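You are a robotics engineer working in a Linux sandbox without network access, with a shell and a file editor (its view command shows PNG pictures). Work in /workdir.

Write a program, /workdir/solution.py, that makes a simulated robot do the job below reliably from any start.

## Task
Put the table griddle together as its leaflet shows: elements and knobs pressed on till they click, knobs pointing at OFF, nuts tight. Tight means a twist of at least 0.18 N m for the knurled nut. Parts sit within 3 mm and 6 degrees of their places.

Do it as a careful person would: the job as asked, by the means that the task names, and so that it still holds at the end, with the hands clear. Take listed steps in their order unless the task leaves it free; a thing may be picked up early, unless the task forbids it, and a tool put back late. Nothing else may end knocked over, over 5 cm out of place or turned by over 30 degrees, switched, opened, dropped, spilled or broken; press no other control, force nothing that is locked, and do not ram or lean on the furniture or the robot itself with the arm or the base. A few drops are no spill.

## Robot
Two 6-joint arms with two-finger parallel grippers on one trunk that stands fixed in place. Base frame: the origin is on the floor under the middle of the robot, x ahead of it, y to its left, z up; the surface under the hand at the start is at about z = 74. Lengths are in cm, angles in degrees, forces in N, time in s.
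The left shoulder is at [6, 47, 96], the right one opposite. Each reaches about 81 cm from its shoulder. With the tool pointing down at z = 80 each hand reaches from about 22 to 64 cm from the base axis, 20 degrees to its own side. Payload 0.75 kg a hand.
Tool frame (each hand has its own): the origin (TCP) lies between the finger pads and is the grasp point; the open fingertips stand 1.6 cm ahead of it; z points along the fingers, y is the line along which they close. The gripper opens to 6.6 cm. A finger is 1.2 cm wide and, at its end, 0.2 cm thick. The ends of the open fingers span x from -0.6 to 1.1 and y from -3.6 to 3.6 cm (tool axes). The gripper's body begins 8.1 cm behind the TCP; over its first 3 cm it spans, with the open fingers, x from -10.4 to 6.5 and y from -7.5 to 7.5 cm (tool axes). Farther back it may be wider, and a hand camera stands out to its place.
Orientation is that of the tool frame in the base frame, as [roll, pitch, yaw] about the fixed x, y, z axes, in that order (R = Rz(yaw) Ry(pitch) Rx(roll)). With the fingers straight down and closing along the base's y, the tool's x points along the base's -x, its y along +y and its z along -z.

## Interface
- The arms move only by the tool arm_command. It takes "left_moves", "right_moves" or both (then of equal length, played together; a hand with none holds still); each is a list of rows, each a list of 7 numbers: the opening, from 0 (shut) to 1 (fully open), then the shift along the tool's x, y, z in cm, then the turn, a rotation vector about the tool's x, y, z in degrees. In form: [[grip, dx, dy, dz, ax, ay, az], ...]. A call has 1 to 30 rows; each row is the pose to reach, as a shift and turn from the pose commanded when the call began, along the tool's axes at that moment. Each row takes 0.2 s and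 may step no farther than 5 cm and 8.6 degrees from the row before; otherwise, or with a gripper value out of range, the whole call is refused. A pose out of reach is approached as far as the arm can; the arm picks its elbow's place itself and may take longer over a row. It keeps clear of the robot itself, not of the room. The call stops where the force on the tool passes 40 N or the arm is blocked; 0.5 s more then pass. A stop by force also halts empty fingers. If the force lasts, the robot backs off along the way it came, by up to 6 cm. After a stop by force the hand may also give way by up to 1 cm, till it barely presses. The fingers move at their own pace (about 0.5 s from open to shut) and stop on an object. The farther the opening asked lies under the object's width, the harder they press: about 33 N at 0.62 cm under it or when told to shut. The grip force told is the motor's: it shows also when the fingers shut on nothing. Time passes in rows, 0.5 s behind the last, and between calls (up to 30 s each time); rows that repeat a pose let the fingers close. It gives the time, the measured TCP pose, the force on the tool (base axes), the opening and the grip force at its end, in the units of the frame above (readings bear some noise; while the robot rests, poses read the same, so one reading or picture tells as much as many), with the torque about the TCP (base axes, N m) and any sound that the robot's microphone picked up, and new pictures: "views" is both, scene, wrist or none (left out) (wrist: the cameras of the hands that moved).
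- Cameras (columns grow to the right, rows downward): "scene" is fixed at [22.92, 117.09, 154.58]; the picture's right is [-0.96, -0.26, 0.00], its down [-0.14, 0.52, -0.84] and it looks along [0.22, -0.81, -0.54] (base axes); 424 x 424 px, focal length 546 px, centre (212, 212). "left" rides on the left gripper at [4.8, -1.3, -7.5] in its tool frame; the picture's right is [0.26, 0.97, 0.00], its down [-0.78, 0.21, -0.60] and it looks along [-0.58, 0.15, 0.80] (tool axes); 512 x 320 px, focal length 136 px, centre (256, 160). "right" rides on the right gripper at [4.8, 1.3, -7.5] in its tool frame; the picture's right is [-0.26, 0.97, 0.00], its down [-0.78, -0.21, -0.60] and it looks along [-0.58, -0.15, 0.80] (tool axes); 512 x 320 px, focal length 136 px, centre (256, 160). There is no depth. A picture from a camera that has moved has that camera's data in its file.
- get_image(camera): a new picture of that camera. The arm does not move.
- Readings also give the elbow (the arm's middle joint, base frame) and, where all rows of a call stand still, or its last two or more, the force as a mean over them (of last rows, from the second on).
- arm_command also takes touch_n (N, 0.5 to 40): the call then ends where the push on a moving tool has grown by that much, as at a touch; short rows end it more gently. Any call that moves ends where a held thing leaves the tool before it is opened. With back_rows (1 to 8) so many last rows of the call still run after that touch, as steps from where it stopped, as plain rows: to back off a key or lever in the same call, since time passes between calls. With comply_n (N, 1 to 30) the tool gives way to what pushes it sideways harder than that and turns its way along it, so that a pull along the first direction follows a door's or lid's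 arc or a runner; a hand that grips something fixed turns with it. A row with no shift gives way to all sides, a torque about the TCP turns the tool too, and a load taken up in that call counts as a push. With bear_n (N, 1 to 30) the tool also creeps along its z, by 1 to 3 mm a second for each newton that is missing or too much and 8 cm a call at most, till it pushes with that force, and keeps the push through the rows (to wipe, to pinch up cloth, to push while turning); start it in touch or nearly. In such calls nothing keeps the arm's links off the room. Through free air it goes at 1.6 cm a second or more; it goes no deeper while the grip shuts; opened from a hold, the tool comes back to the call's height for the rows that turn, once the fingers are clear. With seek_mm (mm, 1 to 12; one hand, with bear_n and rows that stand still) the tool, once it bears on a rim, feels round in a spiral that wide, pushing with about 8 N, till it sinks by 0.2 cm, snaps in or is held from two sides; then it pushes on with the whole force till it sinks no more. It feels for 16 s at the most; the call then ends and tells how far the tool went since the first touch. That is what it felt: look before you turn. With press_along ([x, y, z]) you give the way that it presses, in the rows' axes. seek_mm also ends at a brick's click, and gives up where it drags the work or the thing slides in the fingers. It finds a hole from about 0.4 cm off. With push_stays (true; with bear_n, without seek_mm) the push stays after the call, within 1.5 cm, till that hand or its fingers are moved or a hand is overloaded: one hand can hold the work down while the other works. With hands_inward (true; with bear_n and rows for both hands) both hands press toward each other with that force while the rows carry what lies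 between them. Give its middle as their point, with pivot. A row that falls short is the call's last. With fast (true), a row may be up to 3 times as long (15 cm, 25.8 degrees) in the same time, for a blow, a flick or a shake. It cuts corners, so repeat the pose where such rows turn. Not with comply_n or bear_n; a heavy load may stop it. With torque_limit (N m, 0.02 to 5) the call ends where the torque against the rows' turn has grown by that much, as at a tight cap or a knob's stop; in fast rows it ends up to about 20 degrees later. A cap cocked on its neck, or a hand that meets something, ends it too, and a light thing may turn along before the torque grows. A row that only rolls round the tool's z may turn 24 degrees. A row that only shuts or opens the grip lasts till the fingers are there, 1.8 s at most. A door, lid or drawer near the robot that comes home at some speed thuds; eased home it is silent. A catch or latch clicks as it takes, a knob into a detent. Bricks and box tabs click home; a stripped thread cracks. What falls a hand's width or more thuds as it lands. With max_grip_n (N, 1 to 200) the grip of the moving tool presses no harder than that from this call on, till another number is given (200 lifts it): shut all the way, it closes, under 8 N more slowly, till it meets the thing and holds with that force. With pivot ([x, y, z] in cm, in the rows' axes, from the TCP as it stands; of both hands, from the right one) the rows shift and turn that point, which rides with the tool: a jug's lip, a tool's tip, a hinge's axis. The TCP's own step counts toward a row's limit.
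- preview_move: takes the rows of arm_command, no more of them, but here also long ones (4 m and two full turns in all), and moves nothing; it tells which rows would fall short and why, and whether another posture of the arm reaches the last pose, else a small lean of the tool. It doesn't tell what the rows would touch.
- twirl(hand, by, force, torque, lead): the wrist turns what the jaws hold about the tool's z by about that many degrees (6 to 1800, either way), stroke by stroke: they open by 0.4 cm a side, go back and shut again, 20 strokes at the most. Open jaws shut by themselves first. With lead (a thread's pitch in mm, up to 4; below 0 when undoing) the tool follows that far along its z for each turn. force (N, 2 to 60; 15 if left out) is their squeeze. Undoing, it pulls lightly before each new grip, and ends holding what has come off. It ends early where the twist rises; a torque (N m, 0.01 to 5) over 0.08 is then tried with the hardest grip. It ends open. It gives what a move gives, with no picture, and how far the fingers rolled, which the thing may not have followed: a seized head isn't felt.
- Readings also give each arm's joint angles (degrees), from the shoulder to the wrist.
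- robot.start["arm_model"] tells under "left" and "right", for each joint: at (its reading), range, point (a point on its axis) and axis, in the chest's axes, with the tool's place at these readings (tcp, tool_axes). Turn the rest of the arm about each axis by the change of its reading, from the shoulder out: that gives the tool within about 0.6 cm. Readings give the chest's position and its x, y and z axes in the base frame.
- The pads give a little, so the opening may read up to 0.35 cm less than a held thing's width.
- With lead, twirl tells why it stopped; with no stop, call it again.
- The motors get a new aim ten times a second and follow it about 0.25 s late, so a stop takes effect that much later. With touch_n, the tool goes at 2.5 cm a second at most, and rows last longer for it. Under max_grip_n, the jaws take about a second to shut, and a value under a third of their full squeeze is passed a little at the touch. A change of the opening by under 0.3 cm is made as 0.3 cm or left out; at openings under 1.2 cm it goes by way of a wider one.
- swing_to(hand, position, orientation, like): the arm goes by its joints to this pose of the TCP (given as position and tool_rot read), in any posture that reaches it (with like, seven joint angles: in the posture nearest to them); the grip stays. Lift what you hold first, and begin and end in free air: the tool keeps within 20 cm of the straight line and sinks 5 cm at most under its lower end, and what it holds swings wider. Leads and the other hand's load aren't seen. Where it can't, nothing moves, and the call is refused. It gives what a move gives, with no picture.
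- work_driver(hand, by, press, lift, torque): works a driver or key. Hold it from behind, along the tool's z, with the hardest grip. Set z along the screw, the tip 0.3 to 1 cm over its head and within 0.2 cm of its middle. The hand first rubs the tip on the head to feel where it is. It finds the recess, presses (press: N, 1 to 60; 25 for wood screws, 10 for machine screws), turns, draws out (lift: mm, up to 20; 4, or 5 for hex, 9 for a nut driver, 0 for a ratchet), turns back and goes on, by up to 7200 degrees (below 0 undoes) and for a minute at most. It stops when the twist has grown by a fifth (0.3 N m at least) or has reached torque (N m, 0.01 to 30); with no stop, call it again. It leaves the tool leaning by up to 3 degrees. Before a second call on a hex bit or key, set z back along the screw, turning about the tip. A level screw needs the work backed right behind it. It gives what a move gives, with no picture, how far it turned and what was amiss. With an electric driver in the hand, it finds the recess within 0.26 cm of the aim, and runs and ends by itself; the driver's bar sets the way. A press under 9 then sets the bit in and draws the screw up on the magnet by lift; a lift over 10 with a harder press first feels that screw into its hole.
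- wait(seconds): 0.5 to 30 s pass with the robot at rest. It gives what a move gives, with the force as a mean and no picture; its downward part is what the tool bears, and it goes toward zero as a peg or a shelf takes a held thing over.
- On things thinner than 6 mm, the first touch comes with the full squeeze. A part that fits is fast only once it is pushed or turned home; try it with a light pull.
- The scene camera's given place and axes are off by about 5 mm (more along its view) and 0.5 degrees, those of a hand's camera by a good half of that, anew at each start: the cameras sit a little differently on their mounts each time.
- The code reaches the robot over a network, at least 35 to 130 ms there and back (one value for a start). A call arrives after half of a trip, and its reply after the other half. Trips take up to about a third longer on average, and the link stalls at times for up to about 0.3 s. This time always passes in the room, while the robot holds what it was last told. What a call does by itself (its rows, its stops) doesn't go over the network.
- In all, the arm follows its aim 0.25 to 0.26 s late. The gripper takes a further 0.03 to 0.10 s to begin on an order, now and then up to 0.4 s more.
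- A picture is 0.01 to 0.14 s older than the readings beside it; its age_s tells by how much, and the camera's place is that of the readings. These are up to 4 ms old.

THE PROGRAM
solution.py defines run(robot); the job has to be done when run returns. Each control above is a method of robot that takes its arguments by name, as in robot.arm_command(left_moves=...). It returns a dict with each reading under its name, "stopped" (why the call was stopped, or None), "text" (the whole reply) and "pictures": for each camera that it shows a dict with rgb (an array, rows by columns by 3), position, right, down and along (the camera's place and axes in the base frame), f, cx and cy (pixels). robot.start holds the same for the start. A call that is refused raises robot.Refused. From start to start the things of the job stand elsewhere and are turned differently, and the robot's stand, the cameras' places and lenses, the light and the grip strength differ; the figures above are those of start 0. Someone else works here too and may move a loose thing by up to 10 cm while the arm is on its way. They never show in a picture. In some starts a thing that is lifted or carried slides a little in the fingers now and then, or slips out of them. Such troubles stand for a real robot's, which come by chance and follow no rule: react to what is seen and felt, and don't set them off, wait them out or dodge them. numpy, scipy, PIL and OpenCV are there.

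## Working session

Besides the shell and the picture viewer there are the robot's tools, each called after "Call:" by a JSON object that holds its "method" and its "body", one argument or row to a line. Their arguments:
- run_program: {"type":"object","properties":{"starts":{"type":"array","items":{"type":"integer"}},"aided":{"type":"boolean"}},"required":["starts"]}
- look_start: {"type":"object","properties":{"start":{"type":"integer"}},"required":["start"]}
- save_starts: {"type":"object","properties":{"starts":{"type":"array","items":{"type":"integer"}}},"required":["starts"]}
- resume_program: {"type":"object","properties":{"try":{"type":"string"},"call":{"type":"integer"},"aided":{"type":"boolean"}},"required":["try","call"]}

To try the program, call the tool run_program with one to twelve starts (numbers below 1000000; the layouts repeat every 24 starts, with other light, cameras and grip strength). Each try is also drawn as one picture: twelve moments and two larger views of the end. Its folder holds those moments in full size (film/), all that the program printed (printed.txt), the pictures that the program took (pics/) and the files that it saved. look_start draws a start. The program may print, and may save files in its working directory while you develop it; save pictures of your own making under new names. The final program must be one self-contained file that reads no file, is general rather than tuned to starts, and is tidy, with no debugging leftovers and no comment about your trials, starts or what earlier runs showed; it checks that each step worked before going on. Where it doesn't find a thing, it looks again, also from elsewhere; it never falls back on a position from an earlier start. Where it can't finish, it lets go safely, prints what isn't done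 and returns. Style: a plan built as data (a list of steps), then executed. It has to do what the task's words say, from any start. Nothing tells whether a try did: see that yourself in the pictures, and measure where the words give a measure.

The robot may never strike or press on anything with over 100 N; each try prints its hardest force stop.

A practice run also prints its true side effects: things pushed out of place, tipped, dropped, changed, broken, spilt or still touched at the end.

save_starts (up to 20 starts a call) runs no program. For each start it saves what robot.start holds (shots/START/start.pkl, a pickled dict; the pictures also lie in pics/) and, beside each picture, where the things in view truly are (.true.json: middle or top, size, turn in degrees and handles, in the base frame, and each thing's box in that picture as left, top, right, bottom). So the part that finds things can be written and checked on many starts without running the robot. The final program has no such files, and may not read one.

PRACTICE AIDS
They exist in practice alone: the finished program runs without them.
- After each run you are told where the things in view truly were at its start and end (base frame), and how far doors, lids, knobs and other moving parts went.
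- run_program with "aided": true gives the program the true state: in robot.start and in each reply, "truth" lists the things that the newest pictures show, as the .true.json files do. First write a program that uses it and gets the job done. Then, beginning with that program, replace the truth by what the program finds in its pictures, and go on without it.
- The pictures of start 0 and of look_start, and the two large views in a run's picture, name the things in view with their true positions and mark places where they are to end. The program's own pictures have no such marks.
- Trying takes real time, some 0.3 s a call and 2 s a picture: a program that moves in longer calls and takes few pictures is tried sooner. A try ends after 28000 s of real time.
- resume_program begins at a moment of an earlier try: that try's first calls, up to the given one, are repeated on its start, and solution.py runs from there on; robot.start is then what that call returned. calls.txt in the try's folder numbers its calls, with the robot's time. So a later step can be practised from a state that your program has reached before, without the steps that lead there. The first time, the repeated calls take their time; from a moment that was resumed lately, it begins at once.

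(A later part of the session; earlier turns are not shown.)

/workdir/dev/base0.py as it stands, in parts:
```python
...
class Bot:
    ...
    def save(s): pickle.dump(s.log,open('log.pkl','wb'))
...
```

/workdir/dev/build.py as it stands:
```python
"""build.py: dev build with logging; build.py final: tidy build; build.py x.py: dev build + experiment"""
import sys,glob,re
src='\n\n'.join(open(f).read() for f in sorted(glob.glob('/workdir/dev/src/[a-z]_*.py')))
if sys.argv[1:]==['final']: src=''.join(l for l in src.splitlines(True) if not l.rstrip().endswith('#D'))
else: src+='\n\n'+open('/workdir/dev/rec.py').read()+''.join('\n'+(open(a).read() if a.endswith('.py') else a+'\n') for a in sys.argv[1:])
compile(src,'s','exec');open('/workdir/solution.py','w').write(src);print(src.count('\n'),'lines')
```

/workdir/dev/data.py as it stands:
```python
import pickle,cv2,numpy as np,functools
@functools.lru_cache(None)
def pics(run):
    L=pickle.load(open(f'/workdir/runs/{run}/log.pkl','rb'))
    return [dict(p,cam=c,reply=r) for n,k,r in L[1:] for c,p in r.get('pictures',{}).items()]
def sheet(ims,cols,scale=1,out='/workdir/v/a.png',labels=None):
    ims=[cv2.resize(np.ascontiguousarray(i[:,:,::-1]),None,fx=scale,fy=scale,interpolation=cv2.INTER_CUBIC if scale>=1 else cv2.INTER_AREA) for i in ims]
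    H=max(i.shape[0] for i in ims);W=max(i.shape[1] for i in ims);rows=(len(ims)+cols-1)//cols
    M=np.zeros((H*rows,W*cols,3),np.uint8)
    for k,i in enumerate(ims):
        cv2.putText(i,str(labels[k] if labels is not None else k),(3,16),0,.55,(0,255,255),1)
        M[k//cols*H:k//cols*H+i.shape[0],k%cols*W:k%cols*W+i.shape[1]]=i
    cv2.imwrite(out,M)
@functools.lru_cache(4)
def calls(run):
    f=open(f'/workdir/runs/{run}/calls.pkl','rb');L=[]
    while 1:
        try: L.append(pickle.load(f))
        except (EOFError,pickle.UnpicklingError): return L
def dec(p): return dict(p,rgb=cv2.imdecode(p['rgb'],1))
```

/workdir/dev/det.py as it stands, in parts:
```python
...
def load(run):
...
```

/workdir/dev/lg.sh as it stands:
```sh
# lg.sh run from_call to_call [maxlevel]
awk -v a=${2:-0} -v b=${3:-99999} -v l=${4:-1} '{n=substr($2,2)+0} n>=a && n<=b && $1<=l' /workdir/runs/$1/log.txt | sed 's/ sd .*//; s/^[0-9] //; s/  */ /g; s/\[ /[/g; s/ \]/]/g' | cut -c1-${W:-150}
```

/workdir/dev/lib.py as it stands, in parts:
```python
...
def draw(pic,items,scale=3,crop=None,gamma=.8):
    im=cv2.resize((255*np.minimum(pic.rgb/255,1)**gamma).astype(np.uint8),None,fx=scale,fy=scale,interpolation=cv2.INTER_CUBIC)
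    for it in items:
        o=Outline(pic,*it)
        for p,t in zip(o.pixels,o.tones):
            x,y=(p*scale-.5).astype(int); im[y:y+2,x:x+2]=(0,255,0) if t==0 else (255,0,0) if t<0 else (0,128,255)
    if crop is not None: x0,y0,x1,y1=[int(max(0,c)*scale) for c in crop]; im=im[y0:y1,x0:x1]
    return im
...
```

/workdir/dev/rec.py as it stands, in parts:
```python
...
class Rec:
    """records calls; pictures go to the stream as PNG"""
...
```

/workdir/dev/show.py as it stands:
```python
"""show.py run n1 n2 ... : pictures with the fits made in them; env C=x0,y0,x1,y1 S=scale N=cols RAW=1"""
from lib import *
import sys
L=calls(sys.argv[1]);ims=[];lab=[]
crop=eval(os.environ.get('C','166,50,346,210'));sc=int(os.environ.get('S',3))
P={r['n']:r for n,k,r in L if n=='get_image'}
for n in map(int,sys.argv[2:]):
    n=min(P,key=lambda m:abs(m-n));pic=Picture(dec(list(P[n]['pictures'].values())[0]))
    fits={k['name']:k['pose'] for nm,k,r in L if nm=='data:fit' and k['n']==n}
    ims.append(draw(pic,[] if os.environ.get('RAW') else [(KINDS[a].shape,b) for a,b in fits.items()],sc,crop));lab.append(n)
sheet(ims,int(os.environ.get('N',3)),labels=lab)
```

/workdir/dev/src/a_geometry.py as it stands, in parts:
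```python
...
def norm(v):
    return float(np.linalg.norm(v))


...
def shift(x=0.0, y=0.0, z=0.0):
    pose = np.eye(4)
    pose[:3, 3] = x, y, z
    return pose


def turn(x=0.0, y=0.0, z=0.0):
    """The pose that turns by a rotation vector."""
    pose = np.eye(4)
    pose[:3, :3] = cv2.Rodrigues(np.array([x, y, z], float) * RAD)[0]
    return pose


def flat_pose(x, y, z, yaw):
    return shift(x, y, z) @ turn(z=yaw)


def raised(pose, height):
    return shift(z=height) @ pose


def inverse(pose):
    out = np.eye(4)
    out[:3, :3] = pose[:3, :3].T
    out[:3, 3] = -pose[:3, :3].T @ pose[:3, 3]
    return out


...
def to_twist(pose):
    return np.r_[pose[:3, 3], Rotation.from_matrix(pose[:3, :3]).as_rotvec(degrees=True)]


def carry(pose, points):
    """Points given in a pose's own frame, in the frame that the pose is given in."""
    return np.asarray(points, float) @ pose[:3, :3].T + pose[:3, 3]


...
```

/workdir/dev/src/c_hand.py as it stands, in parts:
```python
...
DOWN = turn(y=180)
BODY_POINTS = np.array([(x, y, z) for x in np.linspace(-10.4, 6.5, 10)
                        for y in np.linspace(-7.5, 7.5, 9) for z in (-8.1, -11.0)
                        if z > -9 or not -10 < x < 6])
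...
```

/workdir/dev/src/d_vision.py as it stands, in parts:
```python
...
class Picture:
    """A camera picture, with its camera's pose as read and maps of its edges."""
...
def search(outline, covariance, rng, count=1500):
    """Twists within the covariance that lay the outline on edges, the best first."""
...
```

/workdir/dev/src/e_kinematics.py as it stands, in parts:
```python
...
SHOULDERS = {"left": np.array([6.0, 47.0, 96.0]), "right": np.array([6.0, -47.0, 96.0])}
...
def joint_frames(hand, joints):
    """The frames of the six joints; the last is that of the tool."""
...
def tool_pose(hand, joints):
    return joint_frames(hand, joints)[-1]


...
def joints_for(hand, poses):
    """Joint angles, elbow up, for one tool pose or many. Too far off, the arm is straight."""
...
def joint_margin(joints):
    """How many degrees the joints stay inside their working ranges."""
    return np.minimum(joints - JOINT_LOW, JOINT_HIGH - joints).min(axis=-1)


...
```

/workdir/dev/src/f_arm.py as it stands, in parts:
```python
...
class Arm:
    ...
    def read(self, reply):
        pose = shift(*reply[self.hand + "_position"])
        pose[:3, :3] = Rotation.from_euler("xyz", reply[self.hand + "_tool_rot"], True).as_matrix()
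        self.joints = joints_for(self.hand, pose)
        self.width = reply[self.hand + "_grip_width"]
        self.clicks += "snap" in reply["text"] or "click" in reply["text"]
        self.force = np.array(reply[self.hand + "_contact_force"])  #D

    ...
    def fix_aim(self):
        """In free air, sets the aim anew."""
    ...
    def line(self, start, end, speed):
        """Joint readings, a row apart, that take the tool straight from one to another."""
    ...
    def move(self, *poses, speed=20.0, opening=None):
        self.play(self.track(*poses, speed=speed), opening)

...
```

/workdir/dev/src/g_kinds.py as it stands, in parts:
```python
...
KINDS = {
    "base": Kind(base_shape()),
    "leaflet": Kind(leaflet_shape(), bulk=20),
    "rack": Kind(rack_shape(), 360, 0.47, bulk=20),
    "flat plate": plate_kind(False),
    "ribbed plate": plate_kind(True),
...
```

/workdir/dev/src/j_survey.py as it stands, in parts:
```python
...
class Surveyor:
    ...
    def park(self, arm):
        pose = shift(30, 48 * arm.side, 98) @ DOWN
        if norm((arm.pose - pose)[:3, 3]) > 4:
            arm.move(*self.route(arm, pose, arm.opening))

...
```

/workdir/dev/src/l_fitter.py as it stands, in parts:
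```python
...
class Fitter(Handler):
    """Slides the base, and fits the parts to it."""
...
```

```bash
cd /workdir/dev; W=150 sh lg.sh 023_start2 0 9999 2 | grep -B3 -A1 -E "TROUBLE" | head -40; W=150 sh lg.sh 023_start2 0 9999 1 | grep -E "twirl|PINPRESS|CHECK"
```

```text
[71 87s] clear [('grease cup', 6.5)]
[71 87s] pick grease cup right [29.55 -17.1 73.92] lean 0.0 skew 0 [53.81 26.95 112.98 -5.29 38.76 -76.11]
[74 118s] measure grease cup q 0.09 share 0.88 surprise 2.0 [-0.47 -0.95 -0.01 0.04 0.05 6.]
[74 118s] TROUBLE the grease cup is not seen where it should be
[78 128s] candidates grease cup [(0.77, 36.9, -15.8), (0.18, 59.5, -24.9)]
--
[259 465s] peck 17 offset [-0.44 0.02] at [0.18 -0.11 0.43 0.81 -0.86 -1.24] sunk 0.17
[260 468s] peck 18 offset [0.33 -0.32] at [0.14 -0.19 0.46 0.87 -0.68 -0.66] sunk 0.14
[261 471s] peck 19 offset [-0.02 0.47] at [0.13 0.48 0.45 1.15 -0.99 -0.89] sunk 0.15
[261 471s] TROUBLE the ceramic rest did not go in
[262 473s] set down ceramic rest [61.85 -24.22 74.] -39.63
--
[534 986s] twirl [0.3 -0.73 1.45 1.17 -0.8 41.43] 0.0
[535 988s] SAID twirl the jaws are shut, and hold nothing ['fingers rolled: 0.0', 'strokes: 0', 'stopped: the jaws are shut, and hold nothing']
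[535 988s] twirl [0.3 -0.73 1.45 1.17 -0.8 41.43] 0.0
[535 988s] TROUBLE the nut does not get tight
[543 1000s] candidates knurled nut [(0.19, 56.3, -31.1), (0.22, 53.8, -31.5), (0.13, 66.5, -8.1), (0.22, 48.0, -4.5), (0.11, 22.3, 32.7), (0.14, 48.1,
--
[634 1117s] candidates knurled nut [(0.18, 27.9, -42.8), (0.4, 43.2, -42.6), (0.25, 54.7, -43.8), (0.29, 58.7, -43.6), (0.14, 48.0, -43.8), (0.23, 30.
[638 1126s] close look knurled nut 0.22 [43.42 -42.46]
[642 1133s] close look knurled nut 0.21 [58.88 -43.23]
[642 1133s] TROUBLE the knurled nut was not found again
[642 1133s] STOPPED the knurled nut was not found again
[291 531s] CHECK ceramic rest seated 0.88 astray 0.87 share 0.8 [-0.05 -0.02 -0.02 -0.52 0.36 -0.07]
[328 595s] CHECK ceramic rest seated 0.74 astray 0.82 share 0.82 [-0.1 0.4 -0.07 2.26 6.39 0.52]
[349 629s] CHECK heating element seated 0.83 astray 0.83 share 0.75 [0.01 0.03 -0.02 -0.04 -0.19 -0.21]
[374 675s] CHECK heating element seated 0.63 astray 0.67 share 0.93 [0.01 -0. 0.11 -1.81 0.53 -0.16]
[393 713s] CHECK ribbed plate seated 0.67 astray 0.72 share 0.3 [-0.1 -0.06 0.11 -0.6 0.01 0.09]
[414 750s] CHECK flat plate seated 0.54 astray 0.63 share 0.28 [0.02 -0.34 0.18 1.48 1.28 1.72]
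[431 779s] PINPRESS -0.04 -0.19 0
[436 785s] CHECK lock pin seated 0.59 astray 0.71 share 0.97 [-0.08 0.02 -0.44 3.24 5.84 0.67]
[453 815s] PINPRESS -0.02 -0.03 0
[458 820s] CHECK lock pin seated 0.6 astray 0.74 share 0.98 [-0.19 -0.07 -0.67 5.2 2.51 -0.38]
[478 853s] CHECK side handle seated 0.74 astray 0.72 share 0.74 [-0.04 0.02 0.38 3.53 -3.65 0.65]
[514 913s] CHECK side handle seated 0.66 astray 0.67 share 0.86 [-0.12 -0.27 0.5 -4.17 -0.7 -0.32]
[529 976s] SAID twirl the grip shut on nothing ['fingers rolled: 140.0', 'strokes: 2', 'stopped: the grip shut on nothing']
[529 976s] twirl [0.31 -0.73 1.47 1.17 -0.8 41.53] 0.0
[530 978s] SAID twirl the jaws are shut, and hold nothing ['fingers rolled: 0.0', 'strokes: 0', 'stopped: the jaws are shut, and hold nothing']
[530 978s] twirl [0.31 -0.73 1.46 1.17 -0.8 41.53] 0.0
[531 980s] SAID twirl the jaws are shut, and hold nothing ['fingers rolled: 0.0', 'strokes: 0', 'stopped: the jaws are shut, and hold nothing']
[531 980s] twirl [0.31 -0.73 1.45 1.17 -0.8 41.53] 0.0
[532 982s] SAID twirl the jaws are shut, and hold nothing ['fingers rolled: 0.0', 'strokes: 0', 'stopped: the jaws are shut, and hold nothing']
[532 982s] twirl [0.31 -0.73 1.45 1.17 -0.8 41.43] 0.0
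[533 984s] SAID twirl the jaws are shut, and hold nothing ['fingers rolled: 0.0', 'strokes: 0', 'stopped: the jaws are shut, and hold nothing']
[533 984s] twirl [0.31 -0.73 1.45 1.17 -0.8 41.43] 0.0
[534 986s] SAID twirl the jaws are shut, and hold nothing ['fingers rolled: 0.0', 'strokes: 0', 'stopped: the jaws are shut, and hold nothing']
[534 986s] twirl [0.3 -0.73 1.45 1.17 -0.8 41.43] 0.0
[535 988s] SAID twirl the jaws are shut, and hold nothing ['fingers rolled: 0.0', 'strokes: 0', 'stopped: the jaws are shut, and hold nothing']
[535 988s] twirl [0.3 -0.73 1.45 1.17 -0.8 41.43] 0.0
```

```bash
cd /workdir/dev; W=190 sh lg.sh 023_start2 515 529 3 | grep -v "measure base"; W=150 sh lg.sh 018_start13 460 476 3 | grep -E "twirl|peck|approach"| tail -9;  W=190 sh lg.sh 023_start2 228 250 2 | grep -v "measure base"
```

```text
[517 919s] measure knurled nut q 0.59 share 1.0 surprise 1.16 [0.03 -0.1 -0.22 0.02 -0.09 -0.75]
[518 922s] approach [0.07 0.09 0.16 -0.14 -0.19 0.11] lag [-0.06 0.42 0.24 -0.02 0.05 -0.07] F [-2.1 0.2 1.4]
[519 922s] measure knurled nut q 0.6 share 1.0 surprise 0.85 [-0.08 -0.05 -0.06 -0.04 0.05 -0.]
[520 925s] approach [-0.07 -0.01 -0.07 -0.05 0.15 -0.1] lag [0.04 0.24 0.2 -0.03 -0.01 0.11] F [-0.4 0. 1.9]
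[521 926s] gripped 2.43 of 2.54 [0.03 -0.01 0.03 0.15 0.05 0.01]
[523 928s] measure knurled nut q 0.67 share 0.74 surprise 1.02 [0.01 -0. -0.05 0.01 1.41 -0.]
[525 934s] measure knurled nut q 0.8 share 0.74 surprise 1.31 [0.06 -0.02 -0.07 -0.33 -0.28 -0.01]
[526 936s] approach [0.09 -0.14 0.24 -0.29 -0.07 -0.15] lag [0.1 0.41 0.53 0.13 -0.14 -0.22] F [-2. 1.8 0.9]
[527 936s] measure knurled nut q 0.75 share 0.74 surprise 1.5 [0.07 -0.01 -0.07 0.07 -0.77 -0.01]
[528 940s] approach [-0.04 0.04 0.52 0.02 -0.01 -0.02] lag [0.08 -0.25 0.4 -0.04 0.08 0.27] F [-1.5 1.9 8.5]
[528 940s] peck 0 offset [0. 0.] at [0.04 -0.04 0.58 -0.02 0.01 0.02] sunk 0.52
[529 976s] SAID twirl the grip shut on nothing ['fingers rolled: 140.0', 'strokes: 2', 'stopped: the grip shut on nothing']
[529 976s] twirl [0.31 -0.73 1.47 1.17 -0.8 41.53] 0.0
[463 808s] approach [0.16 -0.08 0.36 -0.31 -0.34 0.17] lag [-0.1 0.55 0.44 -0.05 0. -0.02] F [-2.8 2.8 0.1]
[465 812s] approach [-0.02 0.14 0.48 0.1 0.05 0.09] lag [0.05 0.13 0.31 0.07 -0.1 -0.09] F [0. 0.2 2.5]
[465 812s] peck 0 offset [0. 0.] at [0.02 -0.14 0.62 -0.1 -0.05 -0.09] sunk 0.48
[466 876s] SAID twirl ['fingers rolled: 690.0', 'strokes: 7']
[466 876s] twirl [35.99 11.42 82.54] [-50.96 33.84 86.63 3.67 63.83 161.22] 5.89
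[468 943s] SAID twirl ['fingers rolled: 720.0', 'strokes: 6']
[468 943s] twirl [35.87 11.51 82.26] [-51.01 33.93 87.1 3.65 63.38 -12.04] 5.96
[470 994s] SAID twirl ['fingers rolled: 720.0', 'strokes: 6']
[470 994s] twirl [35.95 11.39 82.17] [-50.9 34.17 86.85 3.35 63.23 -13.51] 3.83
[228 381s] gripped 1.27 of 1.4 [0.15 -0.24 -0.48 0.43 0.2 0.03]
[230 383s] measure ceramic rest q 0.65 share 0.56 surprise 1.96 [0.05 0.04 -0.03 1.08 0.91 0.21]
[233 392s] measure ceramic rest q 0.72 share 0.54 surprise 1.14 [0.02 0.02 0.01 -0.57 0.94 0.]
[235 395s] measure ceramic rest q 0.81 share 0.58 surprise 1.27 [0. 0.01 -0.03 -0.54 1.54 0.2]
[236 399s] peck 0 offset [0. 0.] at [0.24 0.01 0.32 0.14 -0.1 -0.15] sunk 0.28
[237 402s] peck 1 offset [-0.08 0.07] at [0.1 0.19 0.31 0.34 -0.45 -0.21] sunk 0.29
[238 406s] peck 2 offset [0.01 -0.15] at [0.09 0.01 0.33 0.55 -0.17 -0.04] sunk 0.27
[239 409s] peck 3 offset [0.11 0.15] at [0.1 0.09 0.34 0.12 -0.28 -0.32] sunk 0.26
[240 412s] peck 4 offset [-0.21 -0.04] at [0.1 -0.3 0.32 0.11 -0.21 -0.43] sunk 0.28
[242 415s] measure ceramic rest q 0.72 share 0.62 surprise 1.85 [-0. -0.02 0.03 -1.08 1.37 -0.32]
[243 418s] peck 5 offset [0.2 -0.13] at [0.09 0.13 0.41 0.75 -0.42 -0.22] sunk 0.19
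[244 422s] peck 6 offset [-0.07 0.26] at [0.04 0.04 0.41 0.21 -0.17 -0.26] sunk 0.19
[245 425s] peck 7 offset [-0.13 -0.25] at [0.03 -0.01 0.4 0.65 -0.72 -0.34] sunk 0.2
[246 429s] peck 8 offset [0.29 0.1] at [0.08 0.22 0.4 0.65 -0.51 -0.24] sunk 0.2
[247 432s] peck 9 offset [-0.3 0.12] at [0.05 -0.04 0.43 0.62 -0.34 -0.39] sunk 0.17
[249 435s] measure ceramic rest q 0.77 share 0.57 surprise 1.33 [-0.01 0. 0.01 -0.59 1.85 0.02]
[250 438s] peck 10 offset [0.14 -0.31] at [0.13 -0.26 0.35 0.62 -0.46 -0.27] sunk 0.25
```

```bash
cd /workdir/dev; C=146,40,366,220 S=2 N=3 python show.py 023_start2 233 237 238 245 525 527
```

```text
(no output)
```

View /workdir/v/a.png

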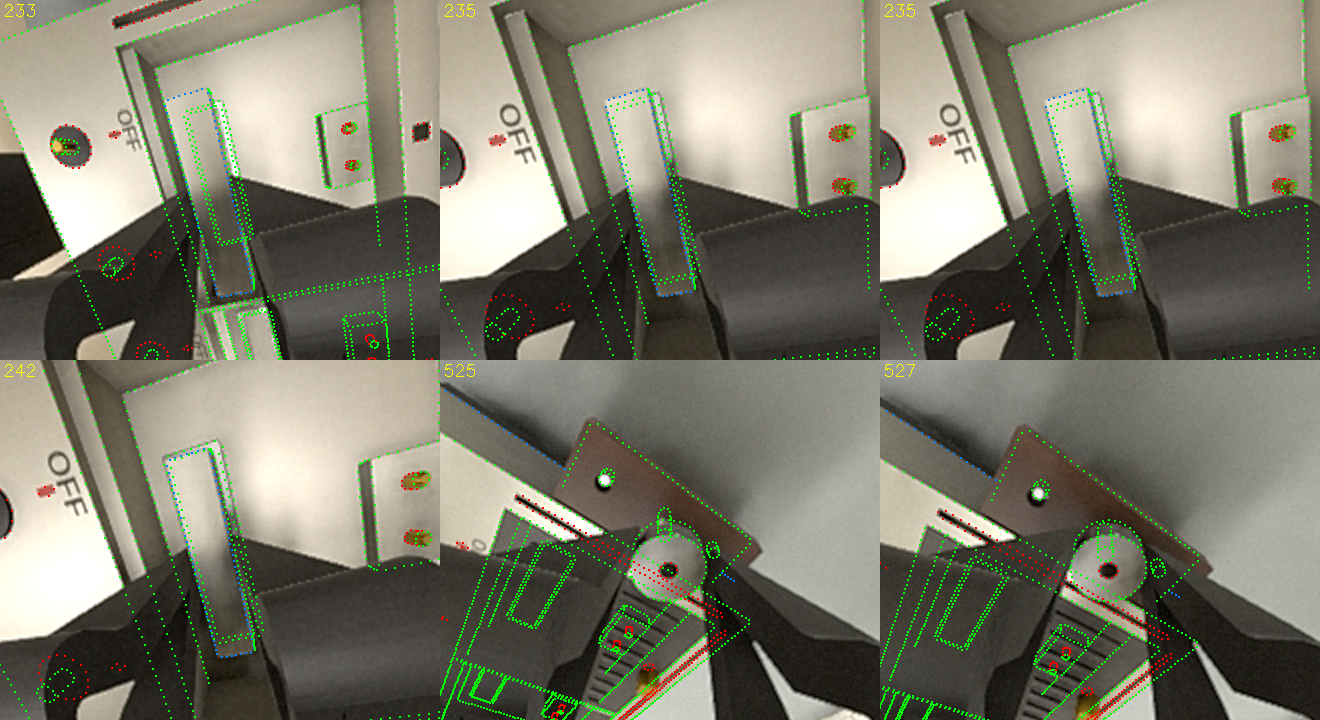

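```bash
cd /workdir/dev; cat > lagfit.py <<'E'
from lib import *
import re,sys
D=[]
for ri,run in enumerate(sorted(os.path.basename(p) for a in sys.argv[1:] for p in glob.glob(f'../runs/{a}*'))):
    C={r['n']:(k,r) for nm,k,r in calls(run) if nm=='arm_command'};load=0;L=open(f'../runs/{run}/log.txt').read().split('\n')
    for i,l in enumerate(L):
        if ' pick ' in l: load=0;first=1
        if ' gripped ' in l: load=1
        if ' hold ' in l: load=0
        if ' approach ' in l and not load:
            n=int(l.split()[1][1:]);v=[np.array(x.split(),float) for x in re.findall(r'\[([-0-9. ]+)\]',l)]
            k,r=C[n];h='left' if 'left_moves' in k else 'right'
            T=shift(*r[h+'_position']);T[:3,:3]=Rotation.from_euler('xyz',r[h+'_tool_rot'],True).as_matrix();q=joints_for(h,T)
            fr=joint_frames(h,q);rad=[norm((f[:3,3]-SHOULDERS[h])[:2]) for f in fr]
            D.append(np.r_[ri,h=='left',first,q,v[0],v[1],rad[2],rad[3],rad[5]]);first=0
D=np.array(D);np.save('lag.npy',D);print(len(D))
for lo in range(25,65,5):
    m=(D[:,22]>=lo)&(D[:,22]<lo+5)
    for f in (1,0):
        mm=m&(D[:,2]==f)
        if mm.sum()>1: print('wrist r',lo,'first',f,mm.sum(),'sh %.0f'%D[mm,4].mean(),'lag',D[mm,16:20].mean(0)[[0,1,3]],D[mm,16:20].std(0)[[0,1,3]],'ez %.2f %.2f'%(D[mm,11].mean(),D[mm,11].std()),'exy %.2f'%np.linalg.norm(D[mm,9:11],axis=1).mean())
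E
timeout 250 python lagfit.py 023; W=190 sh lg.sh 023_start2 221 228 3
```

```text
146
wrist r 30 first 1 2 sh 17 lag [0.08 0.1  0.16] [0.11 0.17 0.19] ez -0.24 0.13 exy 0.27
wrist r 30 first 0 2 sh 20 lag [ 0.15  0.11 -0.2 ] [0.   0.12 0.15] ez -0.11 0.00 exy 0.27
wrist r 35 first 1 9 sh 26 lag [0.15 0.12 0.09] [0.12 0.14 0.13] ez -0.16 0.09 exy 0.20
wrist r 35 first 0 6 sh 27 lag [ 0.13  0.24 -0.07] [0.05 0.15 0.18] ez -0.08 0.06 exy 0.17
wrist r 40 first 1 9 sh 32 lag [0.24 0.13 0.06] [0.13 0.16 0.16] ez -0.14 0.06 exy 0.20
wrist r 40 first 0 8 sh 34 lag [0.2  0.18 0.09] [0.1  0.11 0.24] ez -0.09 0.08 exy 0.11
wrist r 45 first 1 12 sh 40 lag [ 0.23  0.27 -0.  ] [0.11 0.23 0.18] ez -0.05 0.14 exy 0.14
wrist r 45 first 0 12 sh 41 lag [0.21 0.25 0.09] [0.1  0.08 0.13] ez -0.06 0.09 exy 0.11
wrist r 50 first 1 13 sh 49 lag [0.42 0.14 0.11] [0.17 0.33 0.25] ez 0.04 0.15 exy 0.16
wrist r 50 first 0 21 sh 47 lag [0.33 0.33 0.02] [0.19 0.32 0.25] ez 0.06 0.13 exy 0.11
wrist r 55 first 1 21 sh 60 lag [ 0.78  0.48 -0.02] [0.58 0.3  0.2 ] ez -1.02 1.67 exy 0.25
wrist r 55 first 0 29 sh 59 lag [0.68 0.52 0.02] [0.55 0.29 0.22] ez -1.12 2.28 exy 0.22
[222 368s] base moved [34.54 -4.5 74.03] -85.32 [0.03 0.34 0.03 -0.23 0.19 -0.32]
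[222 368s] == step 2 cpu 38.03
[222 368s] choose 0.75 [(3.7, 'right'), (inf, None)]
[222 368s] pick ceramic rest right [61.99 -24.09 73.91] lean 18.0 skew 0 [29.84 61.96 47.43 -23.74 63.18 -105.08]
[224 373s] measure ceramic rest q 0.88 share 1.0 surprise 0.98 [-0.05 0.07 -0.02 0.38 0.05 -0.09]
[225 375s] approach [-0.17 0.13 0.03 -0.1 0.02 0.12] lag [-0.24 0.46 -0.02 0.23 0.11 -0.04] F [1.4 1.4 2.2]
[226 375s] measure ceramic rest q 0.86 share 1.0 surprise 1.2 [0.03 -0.01 -0. 0.46 0.07 -0.06]
[227 380s] approach [0.24 0.23 0.5 0.34 -0.67 0.09] lag [0.04 0.64 0.53 0.2 0.2 0.] F [-7.7 -4.2 1.4]
[228 381s] gripped 1.27 of 1.4 [0.15 -0.24 -0.48 0.43 0.2 0.03]
```

```bash
cd /workdir/dev; W=170 sh lg.sh 023_start10 0 9999 3 | grep -B9 -A1 -E "TROUBLE" | sed 's/ lag .*F/ F/' | head -40
```

```text
[223 374s] measure ceramic rest q 0.77 share 1.0 surprise 1.61 [0.08 -0.02 -0.13 -0.25 -0.28 0.19]
[224 376s] approach [-0.04 0.01 -0.07 -0.12 0.11 0.07] F [1.8 0.6 0.9]
[225 377s] gripped 1.28 of 1.4 [0.03 0.02 0.03 0. 0.06 0.03]
[227 379s] measure ceramic rest q 0.78 share 0.43 surprise 0.83 [0.04 -0. -0.01 -0.06 -0.68 0.41]
[229 385s] measure ceramic rest q 0.55 share 0.43 surprise 1.47 [0.07 0.01 0.06 -0.08 -2.27 0.67]
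[229 385s] measure base q 0.76 share 0.39 surprise 0.28 [0.04 0.02 0.03 0.01 0.05 0.06]
[230 388s] approach [0.05 0.26 0.4 0.77 -0.2 0.13] F [-1.6 -5.9 1.1]
[231 388s] SLID False 0.4 0.56 1.08
[231 388s] measure ceramic rest q 0.4 share 0.44 surprise 0.66 [0.02 0.01 0.01 0.03 -0.2 0.48]
[231 388s] TROUBLE the ceramic rest is not seen where it should be
[232 390s] set down ceramic rest [50.6 -8. 74.] -11.53
--
[274 453s] choose 0.81 [(1.9, 'right')]
[274 453s] pick ceramic rest right [54.47 -7.68 73.84] lean 18.0 skew 0 [35.86 57.47 56.11 7.12 52. -21.21]
[276 456s] measure ceramic rest q 0.78 share 1.0 surprise 1.07 [-0.22 -0.04 -0.09 -0.29 -0.17 -0.48]
[277 458s] approach [-0.2 -0.08 -0.34 -0.3 0.41 -0.17] F [1.4 1.4 1.1]
[278 458s] measure ceramic rest q 0.76 share 1.0 surprise 1.31 [0.01 -0.04 -0.11 -0.09 -0.34 0.09]
[279 460s] approach [0.06 -0.04 0.05 -0.21 -0.12 0.06] F [1.9 2. 2.2]
[280 462s] gripped 1.28 of 1.4 [-0.01 -0.12 -0.1 0.25 0.29 0.06]
[282 464s] measure ceramic rest q 0.77 share 0.56 surprise 0.87 [0.05 -0.01 -0.03 -0.06 -0.61 0.52]
[284 468s] measure ceramic rest q 0.43 share 0.54 surprise 1.73 [0.06 -0.05 0.05 0.22 -2. -0.37]
[284 468s] TROUBLE the ceramic rest is not seen where it should be
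[285 470s] set down ceramic rest [50.6 -8. 74.] -11.53
--
[311 509s] pick heating element left [28.54 -15.14 74.] lean 36.0 skew -14 [-79.82 65.17 46.23 35.48 47.76 109.7]
[314 522s] SAID arm_command ["left hand out of reach, approached as far as the arm can: row 2 (row 2: the arm would meet the robot's body; short by 0.8 cm and 0.0 degrees
[316 523s] measure heating element q 0.84 share 0.97 surprise 0.98 [0.1 0.05 0.17 0.16 0.06 0.16]
[317 524s] SAID arm_command ["left hand out of reach, approached as far as the arm can: row 2 (row 2: the arm would meet the robot's body; short by 2.7 cm and 0.0 degrees
[317 524s] approach [0.06 0.21 -3.63 -0.44 0.11 0.92] F [0.5 0.9 5.]
[318 524s] measure heating element q 0.85 share 0.97 surprise 0.99 [-0.02 -0.02 0.11 0.15 0.02 -0.01]
[319 525s] SAID arm_command ["left hand out of reach, approached as far as the arm can: row 2 (row 2: the arm would meet the robot's body; short by 3.6 cm and 1.0 degrees
[319 525s] approach [0.08 0.19 -5.5 -0.35 0.19 0.91] F [-0.4 2. 5.9]
[320 526s] gripped 0.0 of 3.6 [-3.24 -0.17 4.45 0.27 -0. -1.06]
[320 526s] TROUBLE the fingers missed the heating element
[326 541s] candidates heating element [(0.84, 28.7, -15.1), (0.21, 28.0, -21.8)]
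--
[326 541s] pick heating element left [28.69 -15.06 74.03] lean 36.0 skew -14 [-79.7 65.14 46.21 35.47 47.87 109.68]
[329 554s] SAID arm_command ["left hand out of reach, approached as far as the arm can: row 2 (row 2: the arm would meet the robot's body; short by 1.4 cm and 0.0 degrees
[331 555s] measure heating element q 0.87 share 0.99 surprise 0.8 [-0.01 0.12 0.15 0.08 -0.03 -0.02]
[332 556s] SAID arm_command ["left hand out of reach, approached as far as the arm can: row 2 (row 2: the arm would meet the robot's body; short by 2.3 cm and 1.0 degrees
```

```bash
cd /workdir/dev; W=170 sh lg.sh 023_start16 0 9999 2 | grep -E "TROUBLE|pick|lock pin|gripped|set down|CHECK|SLID" | head -64
```

```text
[74 94s] candidates lock pin [(0.69, 37.5, -3.9), (0.69, 35.4, 9.6), (0.35, 60.3, -37.6)]
[74 94s] pick grease cup right [41.46 -18.1 73.73] lean 6.0 skew 0 [39.44 34.8 97.59 -3.76 45.11 39.82]
[81 128s] gripped 5.08 of 5.2 [0.14 0.05 -0.04 0.1 0.25 0.13]
[83 130s] set down grease cup [59. -32. 74.] -102.96
[91 142s] pick pin block right [35.7 -11.43 74.12] lean 18.0 skew 0 [43.24 33.46 103.58 26.36 35.36 -66.52]
[97 154s] gripped 2.67 of 2.76 [0.02 0.08 0.04 -0.21 0.32 0.13]
[99 156s] set down pin block [67.4 -36.8 74.] -94.36
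[107 169s] pick knob right [30.3 9.26 73.86] lean 24.0 skew 0 [71.75 57.8 55.39 -22.32 57.18 65.95]
[113 181s] gripped 0.89 of 0.9 [-0.01 -0.06 0.03 0.06 0.05 -0.11]
[115 183s] set down knob [63.8 -26. 74.] -68.53
[124 199s] pick knob right [32.36 -2.22 73.85] lean 18.0 skew 0 [52.82 41.79 86.44 22.94 45.02 -67.77]
[130 210s] gripped 0.89 of 0.9 [0.09 0.01 0. -0.05 0.18 0.07]
[132 212s] set down knob [67.4 -42.8 74.] -82.67
[141 228s] pick knob left [36.24 4.8 73.84] lean 18.0 skew 0 [-47.2 46.13 77.57 -24.25 54.95 95.46]
[148 245s] gripped 3.08 of 3.13 [0.01 -0.12 0.14 0.26 -0.15 -0.04]
[150 247s] set down knob [67.4 35.2 74.] -34.04
[158 260s] clear [('lock pin', 6.2)]
[158 260s] pick lock pin left [35.34 9.62 73.98] lean 0.0 skew 0 [-51.47 39.37 87.3 -2.57 52.33 -11.3]
[160 265s] measure lock pin q 0.75 share 1.0 surprise 0.76 [-0.02 0.25 -0.1 -0. -0.12 1.68]
[162 267s] measure lock pin q 0.68 share 1.0 surprise 1.22 [-0.02 0.04 -0.13 -0.04 -0.11 0.16]
[164 270s] gripped 1.46 of 1.56 [0.06 0.01 0.04 -0.06 0.01 -0.15]
[166 272s] SLID False 0.63 0.72 3.99
[166 272s] measure lock pin q 0.63 share 0.4 surprise 0.98 [0.05 -0.05 0.05 -0.77 -0.69 -0.]
[166 272s] set down lock pin [31.4 13.6 74.] -31.64
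[168 275s] SLID True 0.65 0.77 4.58
[168 275s] measure lock pin q 0.77 share 0.44 surprise 4.94 [0.21 -0.38 1.28 -14.16 -17.61 -0.61]
[174 284s] measure lock pin q 0.51 share 1.0 surprise 3.25 [0.09 -0.64 -0.49 0.15 -0.14 2.02]
[174 284s] clear [('lock pin', 6.0)]
[174 284s] pick lock pin right [37.47 -3.89 74.12] lean 0.0 skew 0 [52.53 49.72 66.42 1.55 66.34 33.55]
[177 291s] measure lock pin q 0.66 share 1.0 surprise 0.77 [-0.14 0.16 -0.11 0.14 -0.04 1.13]
[179 293s] measure lock pin q 0.63 share 1.0 surprise 0.48 [-0.05 0.02 0.02 0.06 -0.05 -0.17]
[181 297s] gripped 1.46 of 1.56 [-0.02 0.06 -0.07 -0.12 0.05 0.22]
[183 299s] measure lock pin q 0.65 share 0.37 surprise 0.31 [-0.02 -0. 0. -0.05 -0.05 0.]
[183 299s] set down lock pin [43.4 -34.4 74.] 12.07
[185 303s] measure lock pin q 0.58 share 0.37 surprise 0.96 [-0.01 -0. -0.02 0.47 0.35 -0.]
[191 311s] measure lock pin q 0.72 share 1.0 surprise 1.12 [0.01 -0.01 -0.19 0.1 -0.58 -0.44]
[219 361s] pick ceramic rest right [69.58 -30.42 73.96] lean 24.0 skew 0 [13.45 61.91 48.14 1.38 48.39 0.1]
[225 371s] gripped 1.27 of 1.4 [-0.27 0.06 -0.27 0.1 -0.48 -0.23]
[257 458s] TROUBLE the ceramic rest did not go in
[258 460s] set down ceramic rest [57.8 -18.8 74.] 7.46
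[266 473s] pick ceramic rest right [57.96 -18.83 73.83] lean 12.0 skew 0 [29.5 55.25 59.61 -6.46 56.59 27.77]
[272 480s] gripped 1.27 of 1.4 [0.12 0.04 0.04 -0.05 0.35 -0.17]
[284 499s] CHECK ceramic rest seated 0.87 astray 0.89 share 0.83 [-0.17 0.01 0.11 -0.64 1.67 -0.29]
[284 499s] pick ceramic rest right [69.23 -20.87 74.01] lean 42.0 skew -42 [13.52 65.9 46.9 43.84 43.93 -67.96]
[290 511s] gripped 1.3 of 1.4 [0.04 -0.03 -0.05 -0.04 0.21 -0.08]
[292 513s] TROUBLE the ceramic rest is not seen where it should be
[293 515s] set down ceramic rest [59. -21.2 74.] -108.43
[295 518s] TROUBLE the ceramic rest is not seen where it should be
[296 520s] set down ceramic rest [59. -21.2 74.] -108.43
[298 521s] TROUBLE the ceramic rest is not seen where it should be
[299 523s] set down ceramic rest [59. -21.2 74.] -108.43
[307 532s] pick ceramic rest right [59.2 -20.96 73.82] lean 12.0 skew 0 [21.83 57.77 54.44 12.19 62.26 -53.61]
[313 540s] gripped 1.27 of 1.4 [0.1 0.02 -0.01 -0.06 0.1 -0.03]
[325 558s] CHECK ceramic rest seated 0.85 astray 0.88 share 0.83 [0.06 0.04 0.11 3.23 -1.83 -0.28]
[325 558s] pick heating element right [51.6 -33.24 73.93] lean 18.0 skew 0 [22.94 42.74 86.13 -20.34 57.92 110.24]
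[331 572s] gripped 3.51 of 3.6 [0.02 -0. -0.03 0. -0.02 -0.22]
[346 595s] CHECK heating element seated 0.72 astray 0.72 share 0.73 [0.01 0.05 -0.04 -0.34 -0.39 -0.35]
[346 595s] pick heating element right [41.57 -28.91 73.95] lean 6.0 skew 0 [26.66 28.74 112.88 -2.29 35.23 23.36]
[352 606s] gripped 3.51 of 3.6 [0.12 0.1 0.01 -0.12 0.16 -0.07]
[367 628s] CHECK heating element seated 0.8 astray 0.81 share 0.8 [0.01 0.03 -0.06 -0.47 -0.67 -0.03]
[367 628s] pick ribbed plate left [39.34 22.52 73.97] lean 0.0 skew 0 [-30.08 36.47 95.57 -2.53 46.99 -135.12]
[374 647s] gripped 0.65 of 0.6 [-0.13 -0.04 0.06 -0.14 -0.02 -0.31]
[389 674s] CHECK ribbed plate seated 0.67 astray 0.71 share 0.45 [-0.29 -0.37 0.35 0.56 -0.24 -0.03]
[389 674s] pick flat plate left [54.63 22.59 73.99] lean 30.0 skew 0 [-18.19 39.66 95.34 -46.3 41.81 102.54]
```

```bash
cd /workdir/dev; cat > show.py <<'E'
"""show.py run n1 n2 ... [run2 n...]: pictures with the fits made in them; env C=x0,y0,x1,y1 S=scale N=cols RAW=1"""
from lib import *
import sys
ims=[];lab=[]
crop=eval(os.environ.get('C','166,50,346,210'));sc=int(os.environ.get('S',3))
for a in sys.argv[1:]:
    if '_' in a: L=calls(a);P={r['n']:r for n,k,r in L if n=='get_image'};continue
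    raw=a.endswith('r') or os.environ.get('RAW');n=int(a.rstrip('r'))
    n=min(P,key=lambda m:abs(m-n));pic=Picture(dec(list(P[n]['pictures'].values())[0]))
    fits={k['name']:k['pose'] for nm,k,r in L if nm=='data:fit' and k['n']==n}
    ims.append(draw(pic,[] if raw else [(KINDS[a].shape,b) for a,b in fits.items() if a!='base' or os.environ.get('B')],sc,crop));lab.append(n)
sheet(ims,int(os.environ.get('N',3)),labels=lab)
E
C=196,60,316,200 S=3 N=4 python show.py 023_start16 166 168 183 185 292r 023_start10 229 231r 284r; grep -h "meet the robot" ../runs/0*/log.txt | wc -l
```

```text
21
```

View /workdir/v/a.png

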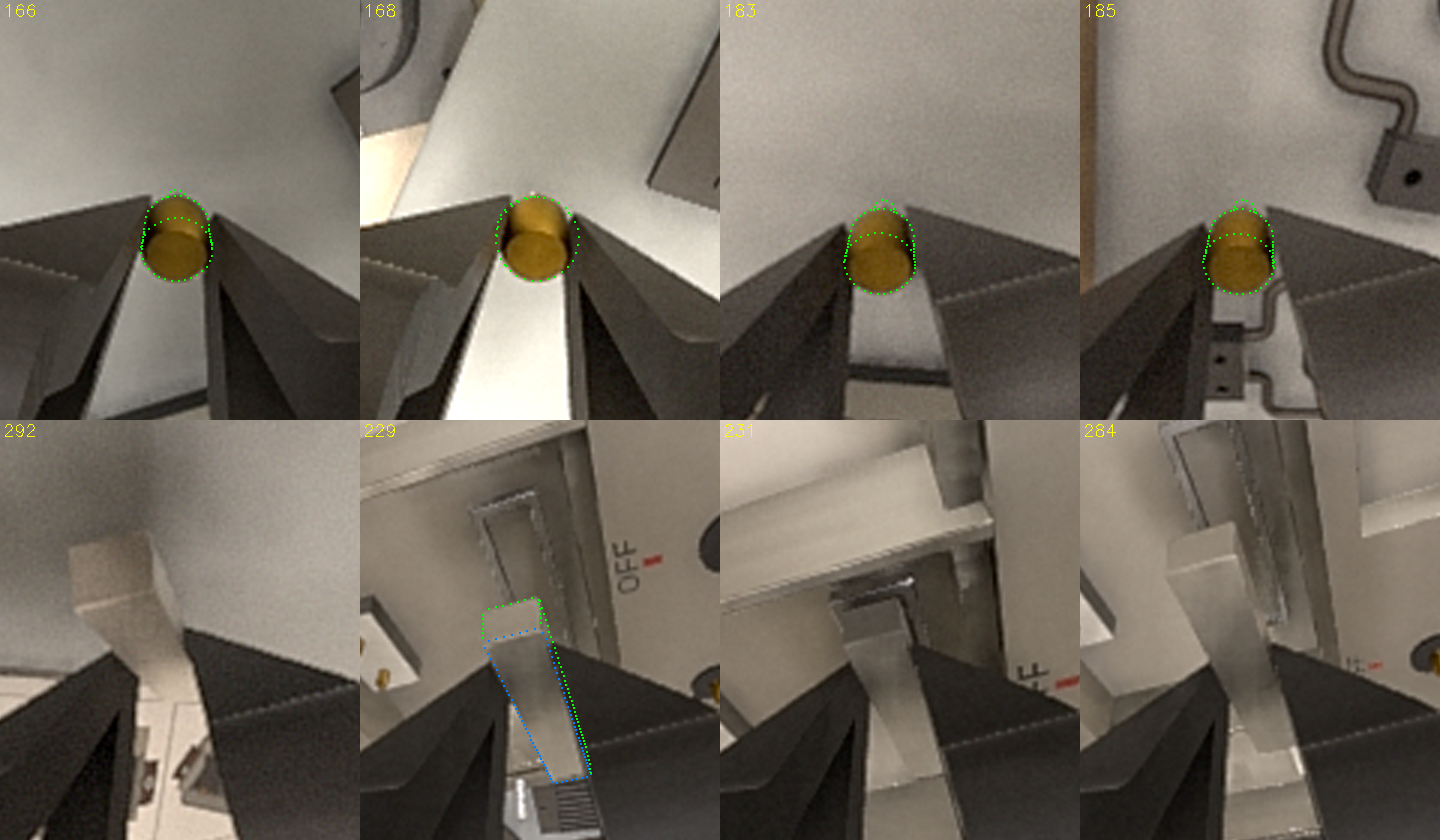

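```bash
cd /workdir/dev; cat > x_body.py <<'E'
def run(robot):
    import pickle,re
    robot=Rec(robot);f=Fitter(robot);arm=f.arms[0]
    for a in f.arms: a.fix_aim();f.park(a)
    arm.move(shift(36,22,100)@DOWN);arm.fix_aim()
    rng=np.random.default_rng(1);back=inverse(tool_pose('left',arm.aim));out=[]
    while len(out)<220:
        lean=rng.uniform(0,45);b=rng.uniform(-180,180)
        P=flat_pose(rng.uniform(20,30),rng.uniform(-20,32),rng.uniform(75,84),b)@turn(y=-lean)@turn(z=rng.choice([0,180]))@DOWN
        way=[shift(x=12-k)@P for k in range(20)] if len(out)%2 else [raised(P,19-k) for k in range(20)]
        q=joints_for('left',np.array(way));ok=joint_margin(q)>0
        if ok[:8].all() and (P[0,3]-20*P[0,2]<24 or lean<10):
            way=way[:np.argmin(np.r_[ok,0])]
            try: r=robot._r.preview_move(left_moves=[np.r_[1,to_twist(back@p)].tolist() for p in way])
            except robot.Refused as e: continue
            out.append((way,r['text']))
    pickle.dump(out,open('body.pkl','wb'));print(next(t for w,t in out if 'body' in t)[:600])
E
python build.py x_body.py
```

```text
2176 lines
```

Call:
{"method": "run_program", "body": {
  "starts": [10],
  "aided": true
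}}

```text
start 10: the program ran to its end; ended at 23 s after 225 calls; force stops 0; side effects: none; picture: runs/024_start10/film.png
truly, at the start (base frame, cm): griddle base middle [51.4, 7.8, 77.5], turned -93.0 degrees; long splash guard middle [41.1, -25.5, 77.7], turned 0.0 degrees; grease cup middle [28.0, -4.0, 75.4], turned 94.0 degrees; ceramic rest middle [58.4, -17.4, 74.6], turned 48.0 degrees; ribbed plate middle [33.7, 36.4, 75.3], turned -101.0 degrees; lock pin middle [35.6, 3.4, 75.5], turned -162.0 degrees; side handle middle [34.1, 47.4, 74.7], turned -89.0 degrees; short splash guard middle [33.4, -28.7, 77.7], turned 0.0 degrees; ceramic rest middle [69.3, -18.8, 74.6], turned 64.0 degrees; flat plate middle [49.8, 37.0, 75.3], turned -89.0 degrees; lock pin middle [36.7, -3.6, 75.5], turned -75.0 degrees; side handle middle [51.8, 49.2, 74.7], turned -71.0 degrees; short splash guard middle [48.8, -28.7, 77.7], turned 0.0 degrees; heating element middle [31.8, -16.5, 74.7], turned 76.0 degrees; knurled nut middle [67.5, 37.7, 74.6], turned 125.0 degrees; heating element middle [45.0, -17.1, 74.7], turned -93.0 degrees
truly, at the end (base frame, cm): griddle base middle [51.4, 7.8, 77.5], turned -93.0 degrees; long splash guard middle [41.1, -25.5, 77.7], turned 0.0 degrees; grease cup middle [28.0, -4.0, 75.4], turned 94.0 degrees; ribbed plate middle [33.7, 36.4, 75.3], turned -101.0 degrees; lock pin middle [35.6, 3.4, 75.5], turned -162.0 degrees; side handle middle [34.1, 47.4, 74.7], turned -89.0 degrees; short splash guard middle [33.4, -28.7, 77.7], turned 0.0 degrees; ceramic rest middle [69.3, -18.8, 74.6], turned 64.0 degrees; flat plate middle [49.8, 37.0, 75.3], turned -89.0 degrees; lock pin middle [36.7,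 -3.6, 75.5], turned -75.0 degrees; side handle middle [51.8, 49.2, 74.7], turned -71.0 degrees; short splash guard middle [48.8, -28.7, 77.7], turned 0.0 degrees; heating element middle [31.8, -16.5, 74.7], turned 76.0 degrees; knurled nut middle [67.5, 37.7, 74.6], turned 125.0 degrees; heating element middle [45.0, -17.1, 74.7], turned -93.0 degrees; knurled nut middle [63.0, 31.2, 74.6], turned -57.0 degrees
left hand would fall short: row 5, 6, 7, 8, 9, 10, 11, 12, 13, 14, 15, 16, 17, 18, 19, 20 (row 5: the arm would meet the robot's body; short by 1.0 cm and 0.0 degrees; no clear posture reaches the last pose from here)
```

```bash
cd /workdir/dev; cat > t.py <<'E'
from lib import *
import pickle,re
out=pickle.load(open('../runs/024_start10/body.pkl','rb'));B=[];G=[]
for way,t in out:
    m=re.search(r'\(row (\d+): the arm would meet the robot.s body',t)
    if m:
        k=int(m.group(1))-1;G+=way[:k]
        if k: B.append(way[k])
    elif 'short' not in t: G+=way
print(len(B),len(G))
def pts(P):
    fr=joint_frames('left',joints_for('left',P));return fr[2][:3,3],fr[3][:3,3],carry(P,BODY_POINTS)
im=np.full((500,1200,3),255,np.uint8)
for S,c in ((G,(0,160,0)),(B,(255,0,0))):
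    for P in S:
        e,w,b=pts(P);b=b[b[:,0].argmin()]
        cv2.circle(im,(int(300-w[1]*8),int(480-w[0]*12)),2+(S is B),c,-1);cv2.circle(im,(int(900-b[1]*8),int(480-b[0]*12)),2+(S is B),c,-1)
for x in range(0,40,5): cv2.line(im,(0,480-x*12),(1200,480-x*12),(200,200,200));cv2.putText(im,str(x),(560,480-x*12),0,.5,0)
for y in range(-30,40,10):
    for o in (300,900): cv2.putText(im,str(y),(o-y*8,495),0,.4,0)
sheet([im],1)
for P in sorted(B,key=lambda P:-pts(P)[1][0])[:8]: e,w,b=pts(P);print(e,w,b[b[:,0].argmin()])
E
python t.py
```

```text
129 2801
[ 17.04  27.25 116.58] [25.75 11.66 92.47] [16.17  1.12 86.41]
[ 17.29  33.95 121.25] [25.72 24.21 94.15] [14.84 14.91 88.27]
[ 15.85  33.2  121.45] [25.24 20.04 96.18] [14.61 23.68 85.54]
[ 15.29  28.81 118.77] [25.19  9.44 98.11] [14.08  8.02 87.43]
[ 16.54  26.51 116.11] [25.17  9.7  92.81] [17.29 22.15 88.08]
[ 15.01  29.4  119.34] [24.92 10.01 98.7 ] [13.89 11.28 87.92]
[ 16.72  37.22 122.93] [24.86 29.79 95.02] [12.73 35.05 83.6 ]
[ 11.13  42.47 125.81] [ 24.7   30.51 101.87] [13.36 25.71 92.49]
```

View /workdir/v/a.png

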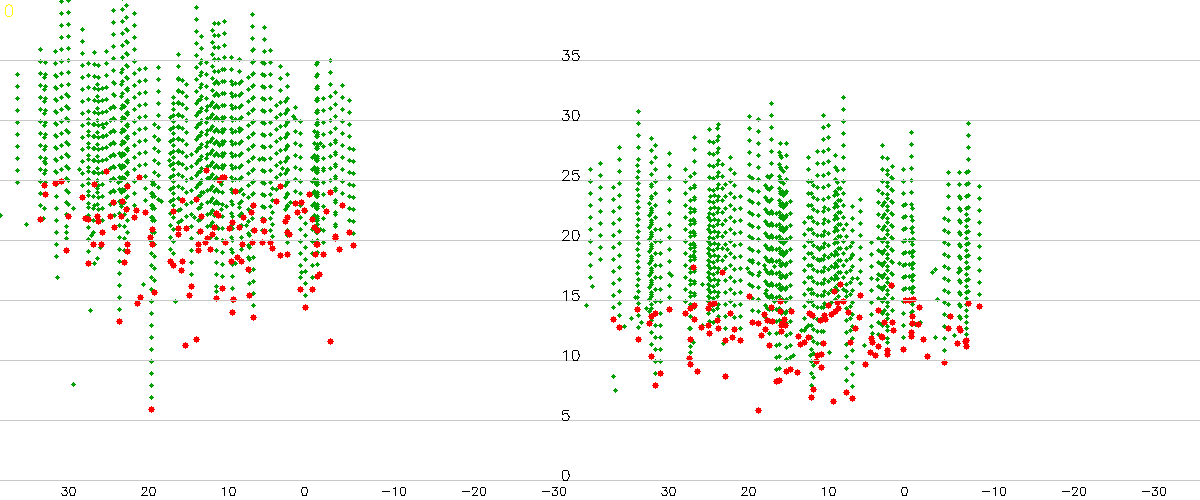

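```bash
cd /workdir/dev; cat > t.py <<'E'
from lib import *
import pickle,re
from scipy.optimize import least_squares
out=pickle.load(open('../runs/024_start10/body.pkl','rb'));B=[];G=[];M=[]
for way,t in out:
    m=re.search(r'\(row (\d+): the arm would meet the robot.s body; short by ([0-9.]+)',t)
    if m:
        k=int(m.group(1))-1;G+=way[:k]
        if k: B.append(way[k]);s=min(float(m.group(2)),1);M.append(way[k]*(1-s)+way[k-1]*s)
    elif 'short' not in t: G+=way
M=np.array(M);G=np.array(G)
def gap(P,p,X,Z):
    q=p@np.swapaxes(P[:,:3,:3],1,2)+P[:,None,:3,3];dx,dz=q[...,0]-X,q[...,2]-Z
    return np.hypot(np.maximum(dx,0),np.maximum(dz,0))+np.minimum(np.maximum(dx,dz),0)
def mk(v): return np.array([(x,s*y,z) for x,y,z,r in v[2:].reshape(-1,4) for s in (-1,1)]),np.repeat(v[5::4],2)
def f(v,P=M): p,r=mk(v);return (gap(P,p,*v[:2])-r).min(1)
rng=np.random.default_rng(0);best=None
for t in range(40):
    v0=np.array([15,86, 0,6,-9,2, -8,0,-11,3, 5,0,-9,3, 0,0,-19,4, 0,0,-2,2.5])+rng.normal(size=22)*1.5
    s=least_squares(lambda v:np.r_[f(v),.05*(v-v0)],v0)
    if best is None or s.cost<best.cost: best=s
v=best.x;print(v[:2],v[2:].reshape(-1,4),f(v).std(),f(v).max(),f(v,G).min())
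E
timeout 280 python t.py
```

```text
[16.28 82.93] [[  0.15   3.89  -5.32   4.54]
 [-10.1   -1.42 -11.57   2.54]
 [  6.11  -0.64  -8.57   1.69]
 [ -0.22   4.8   -8.54   4.56]
 [  0.1    3.06  -1.     3.36]] 0.2572654842526145 0.7953828933383882 -0.6795680993687543
```

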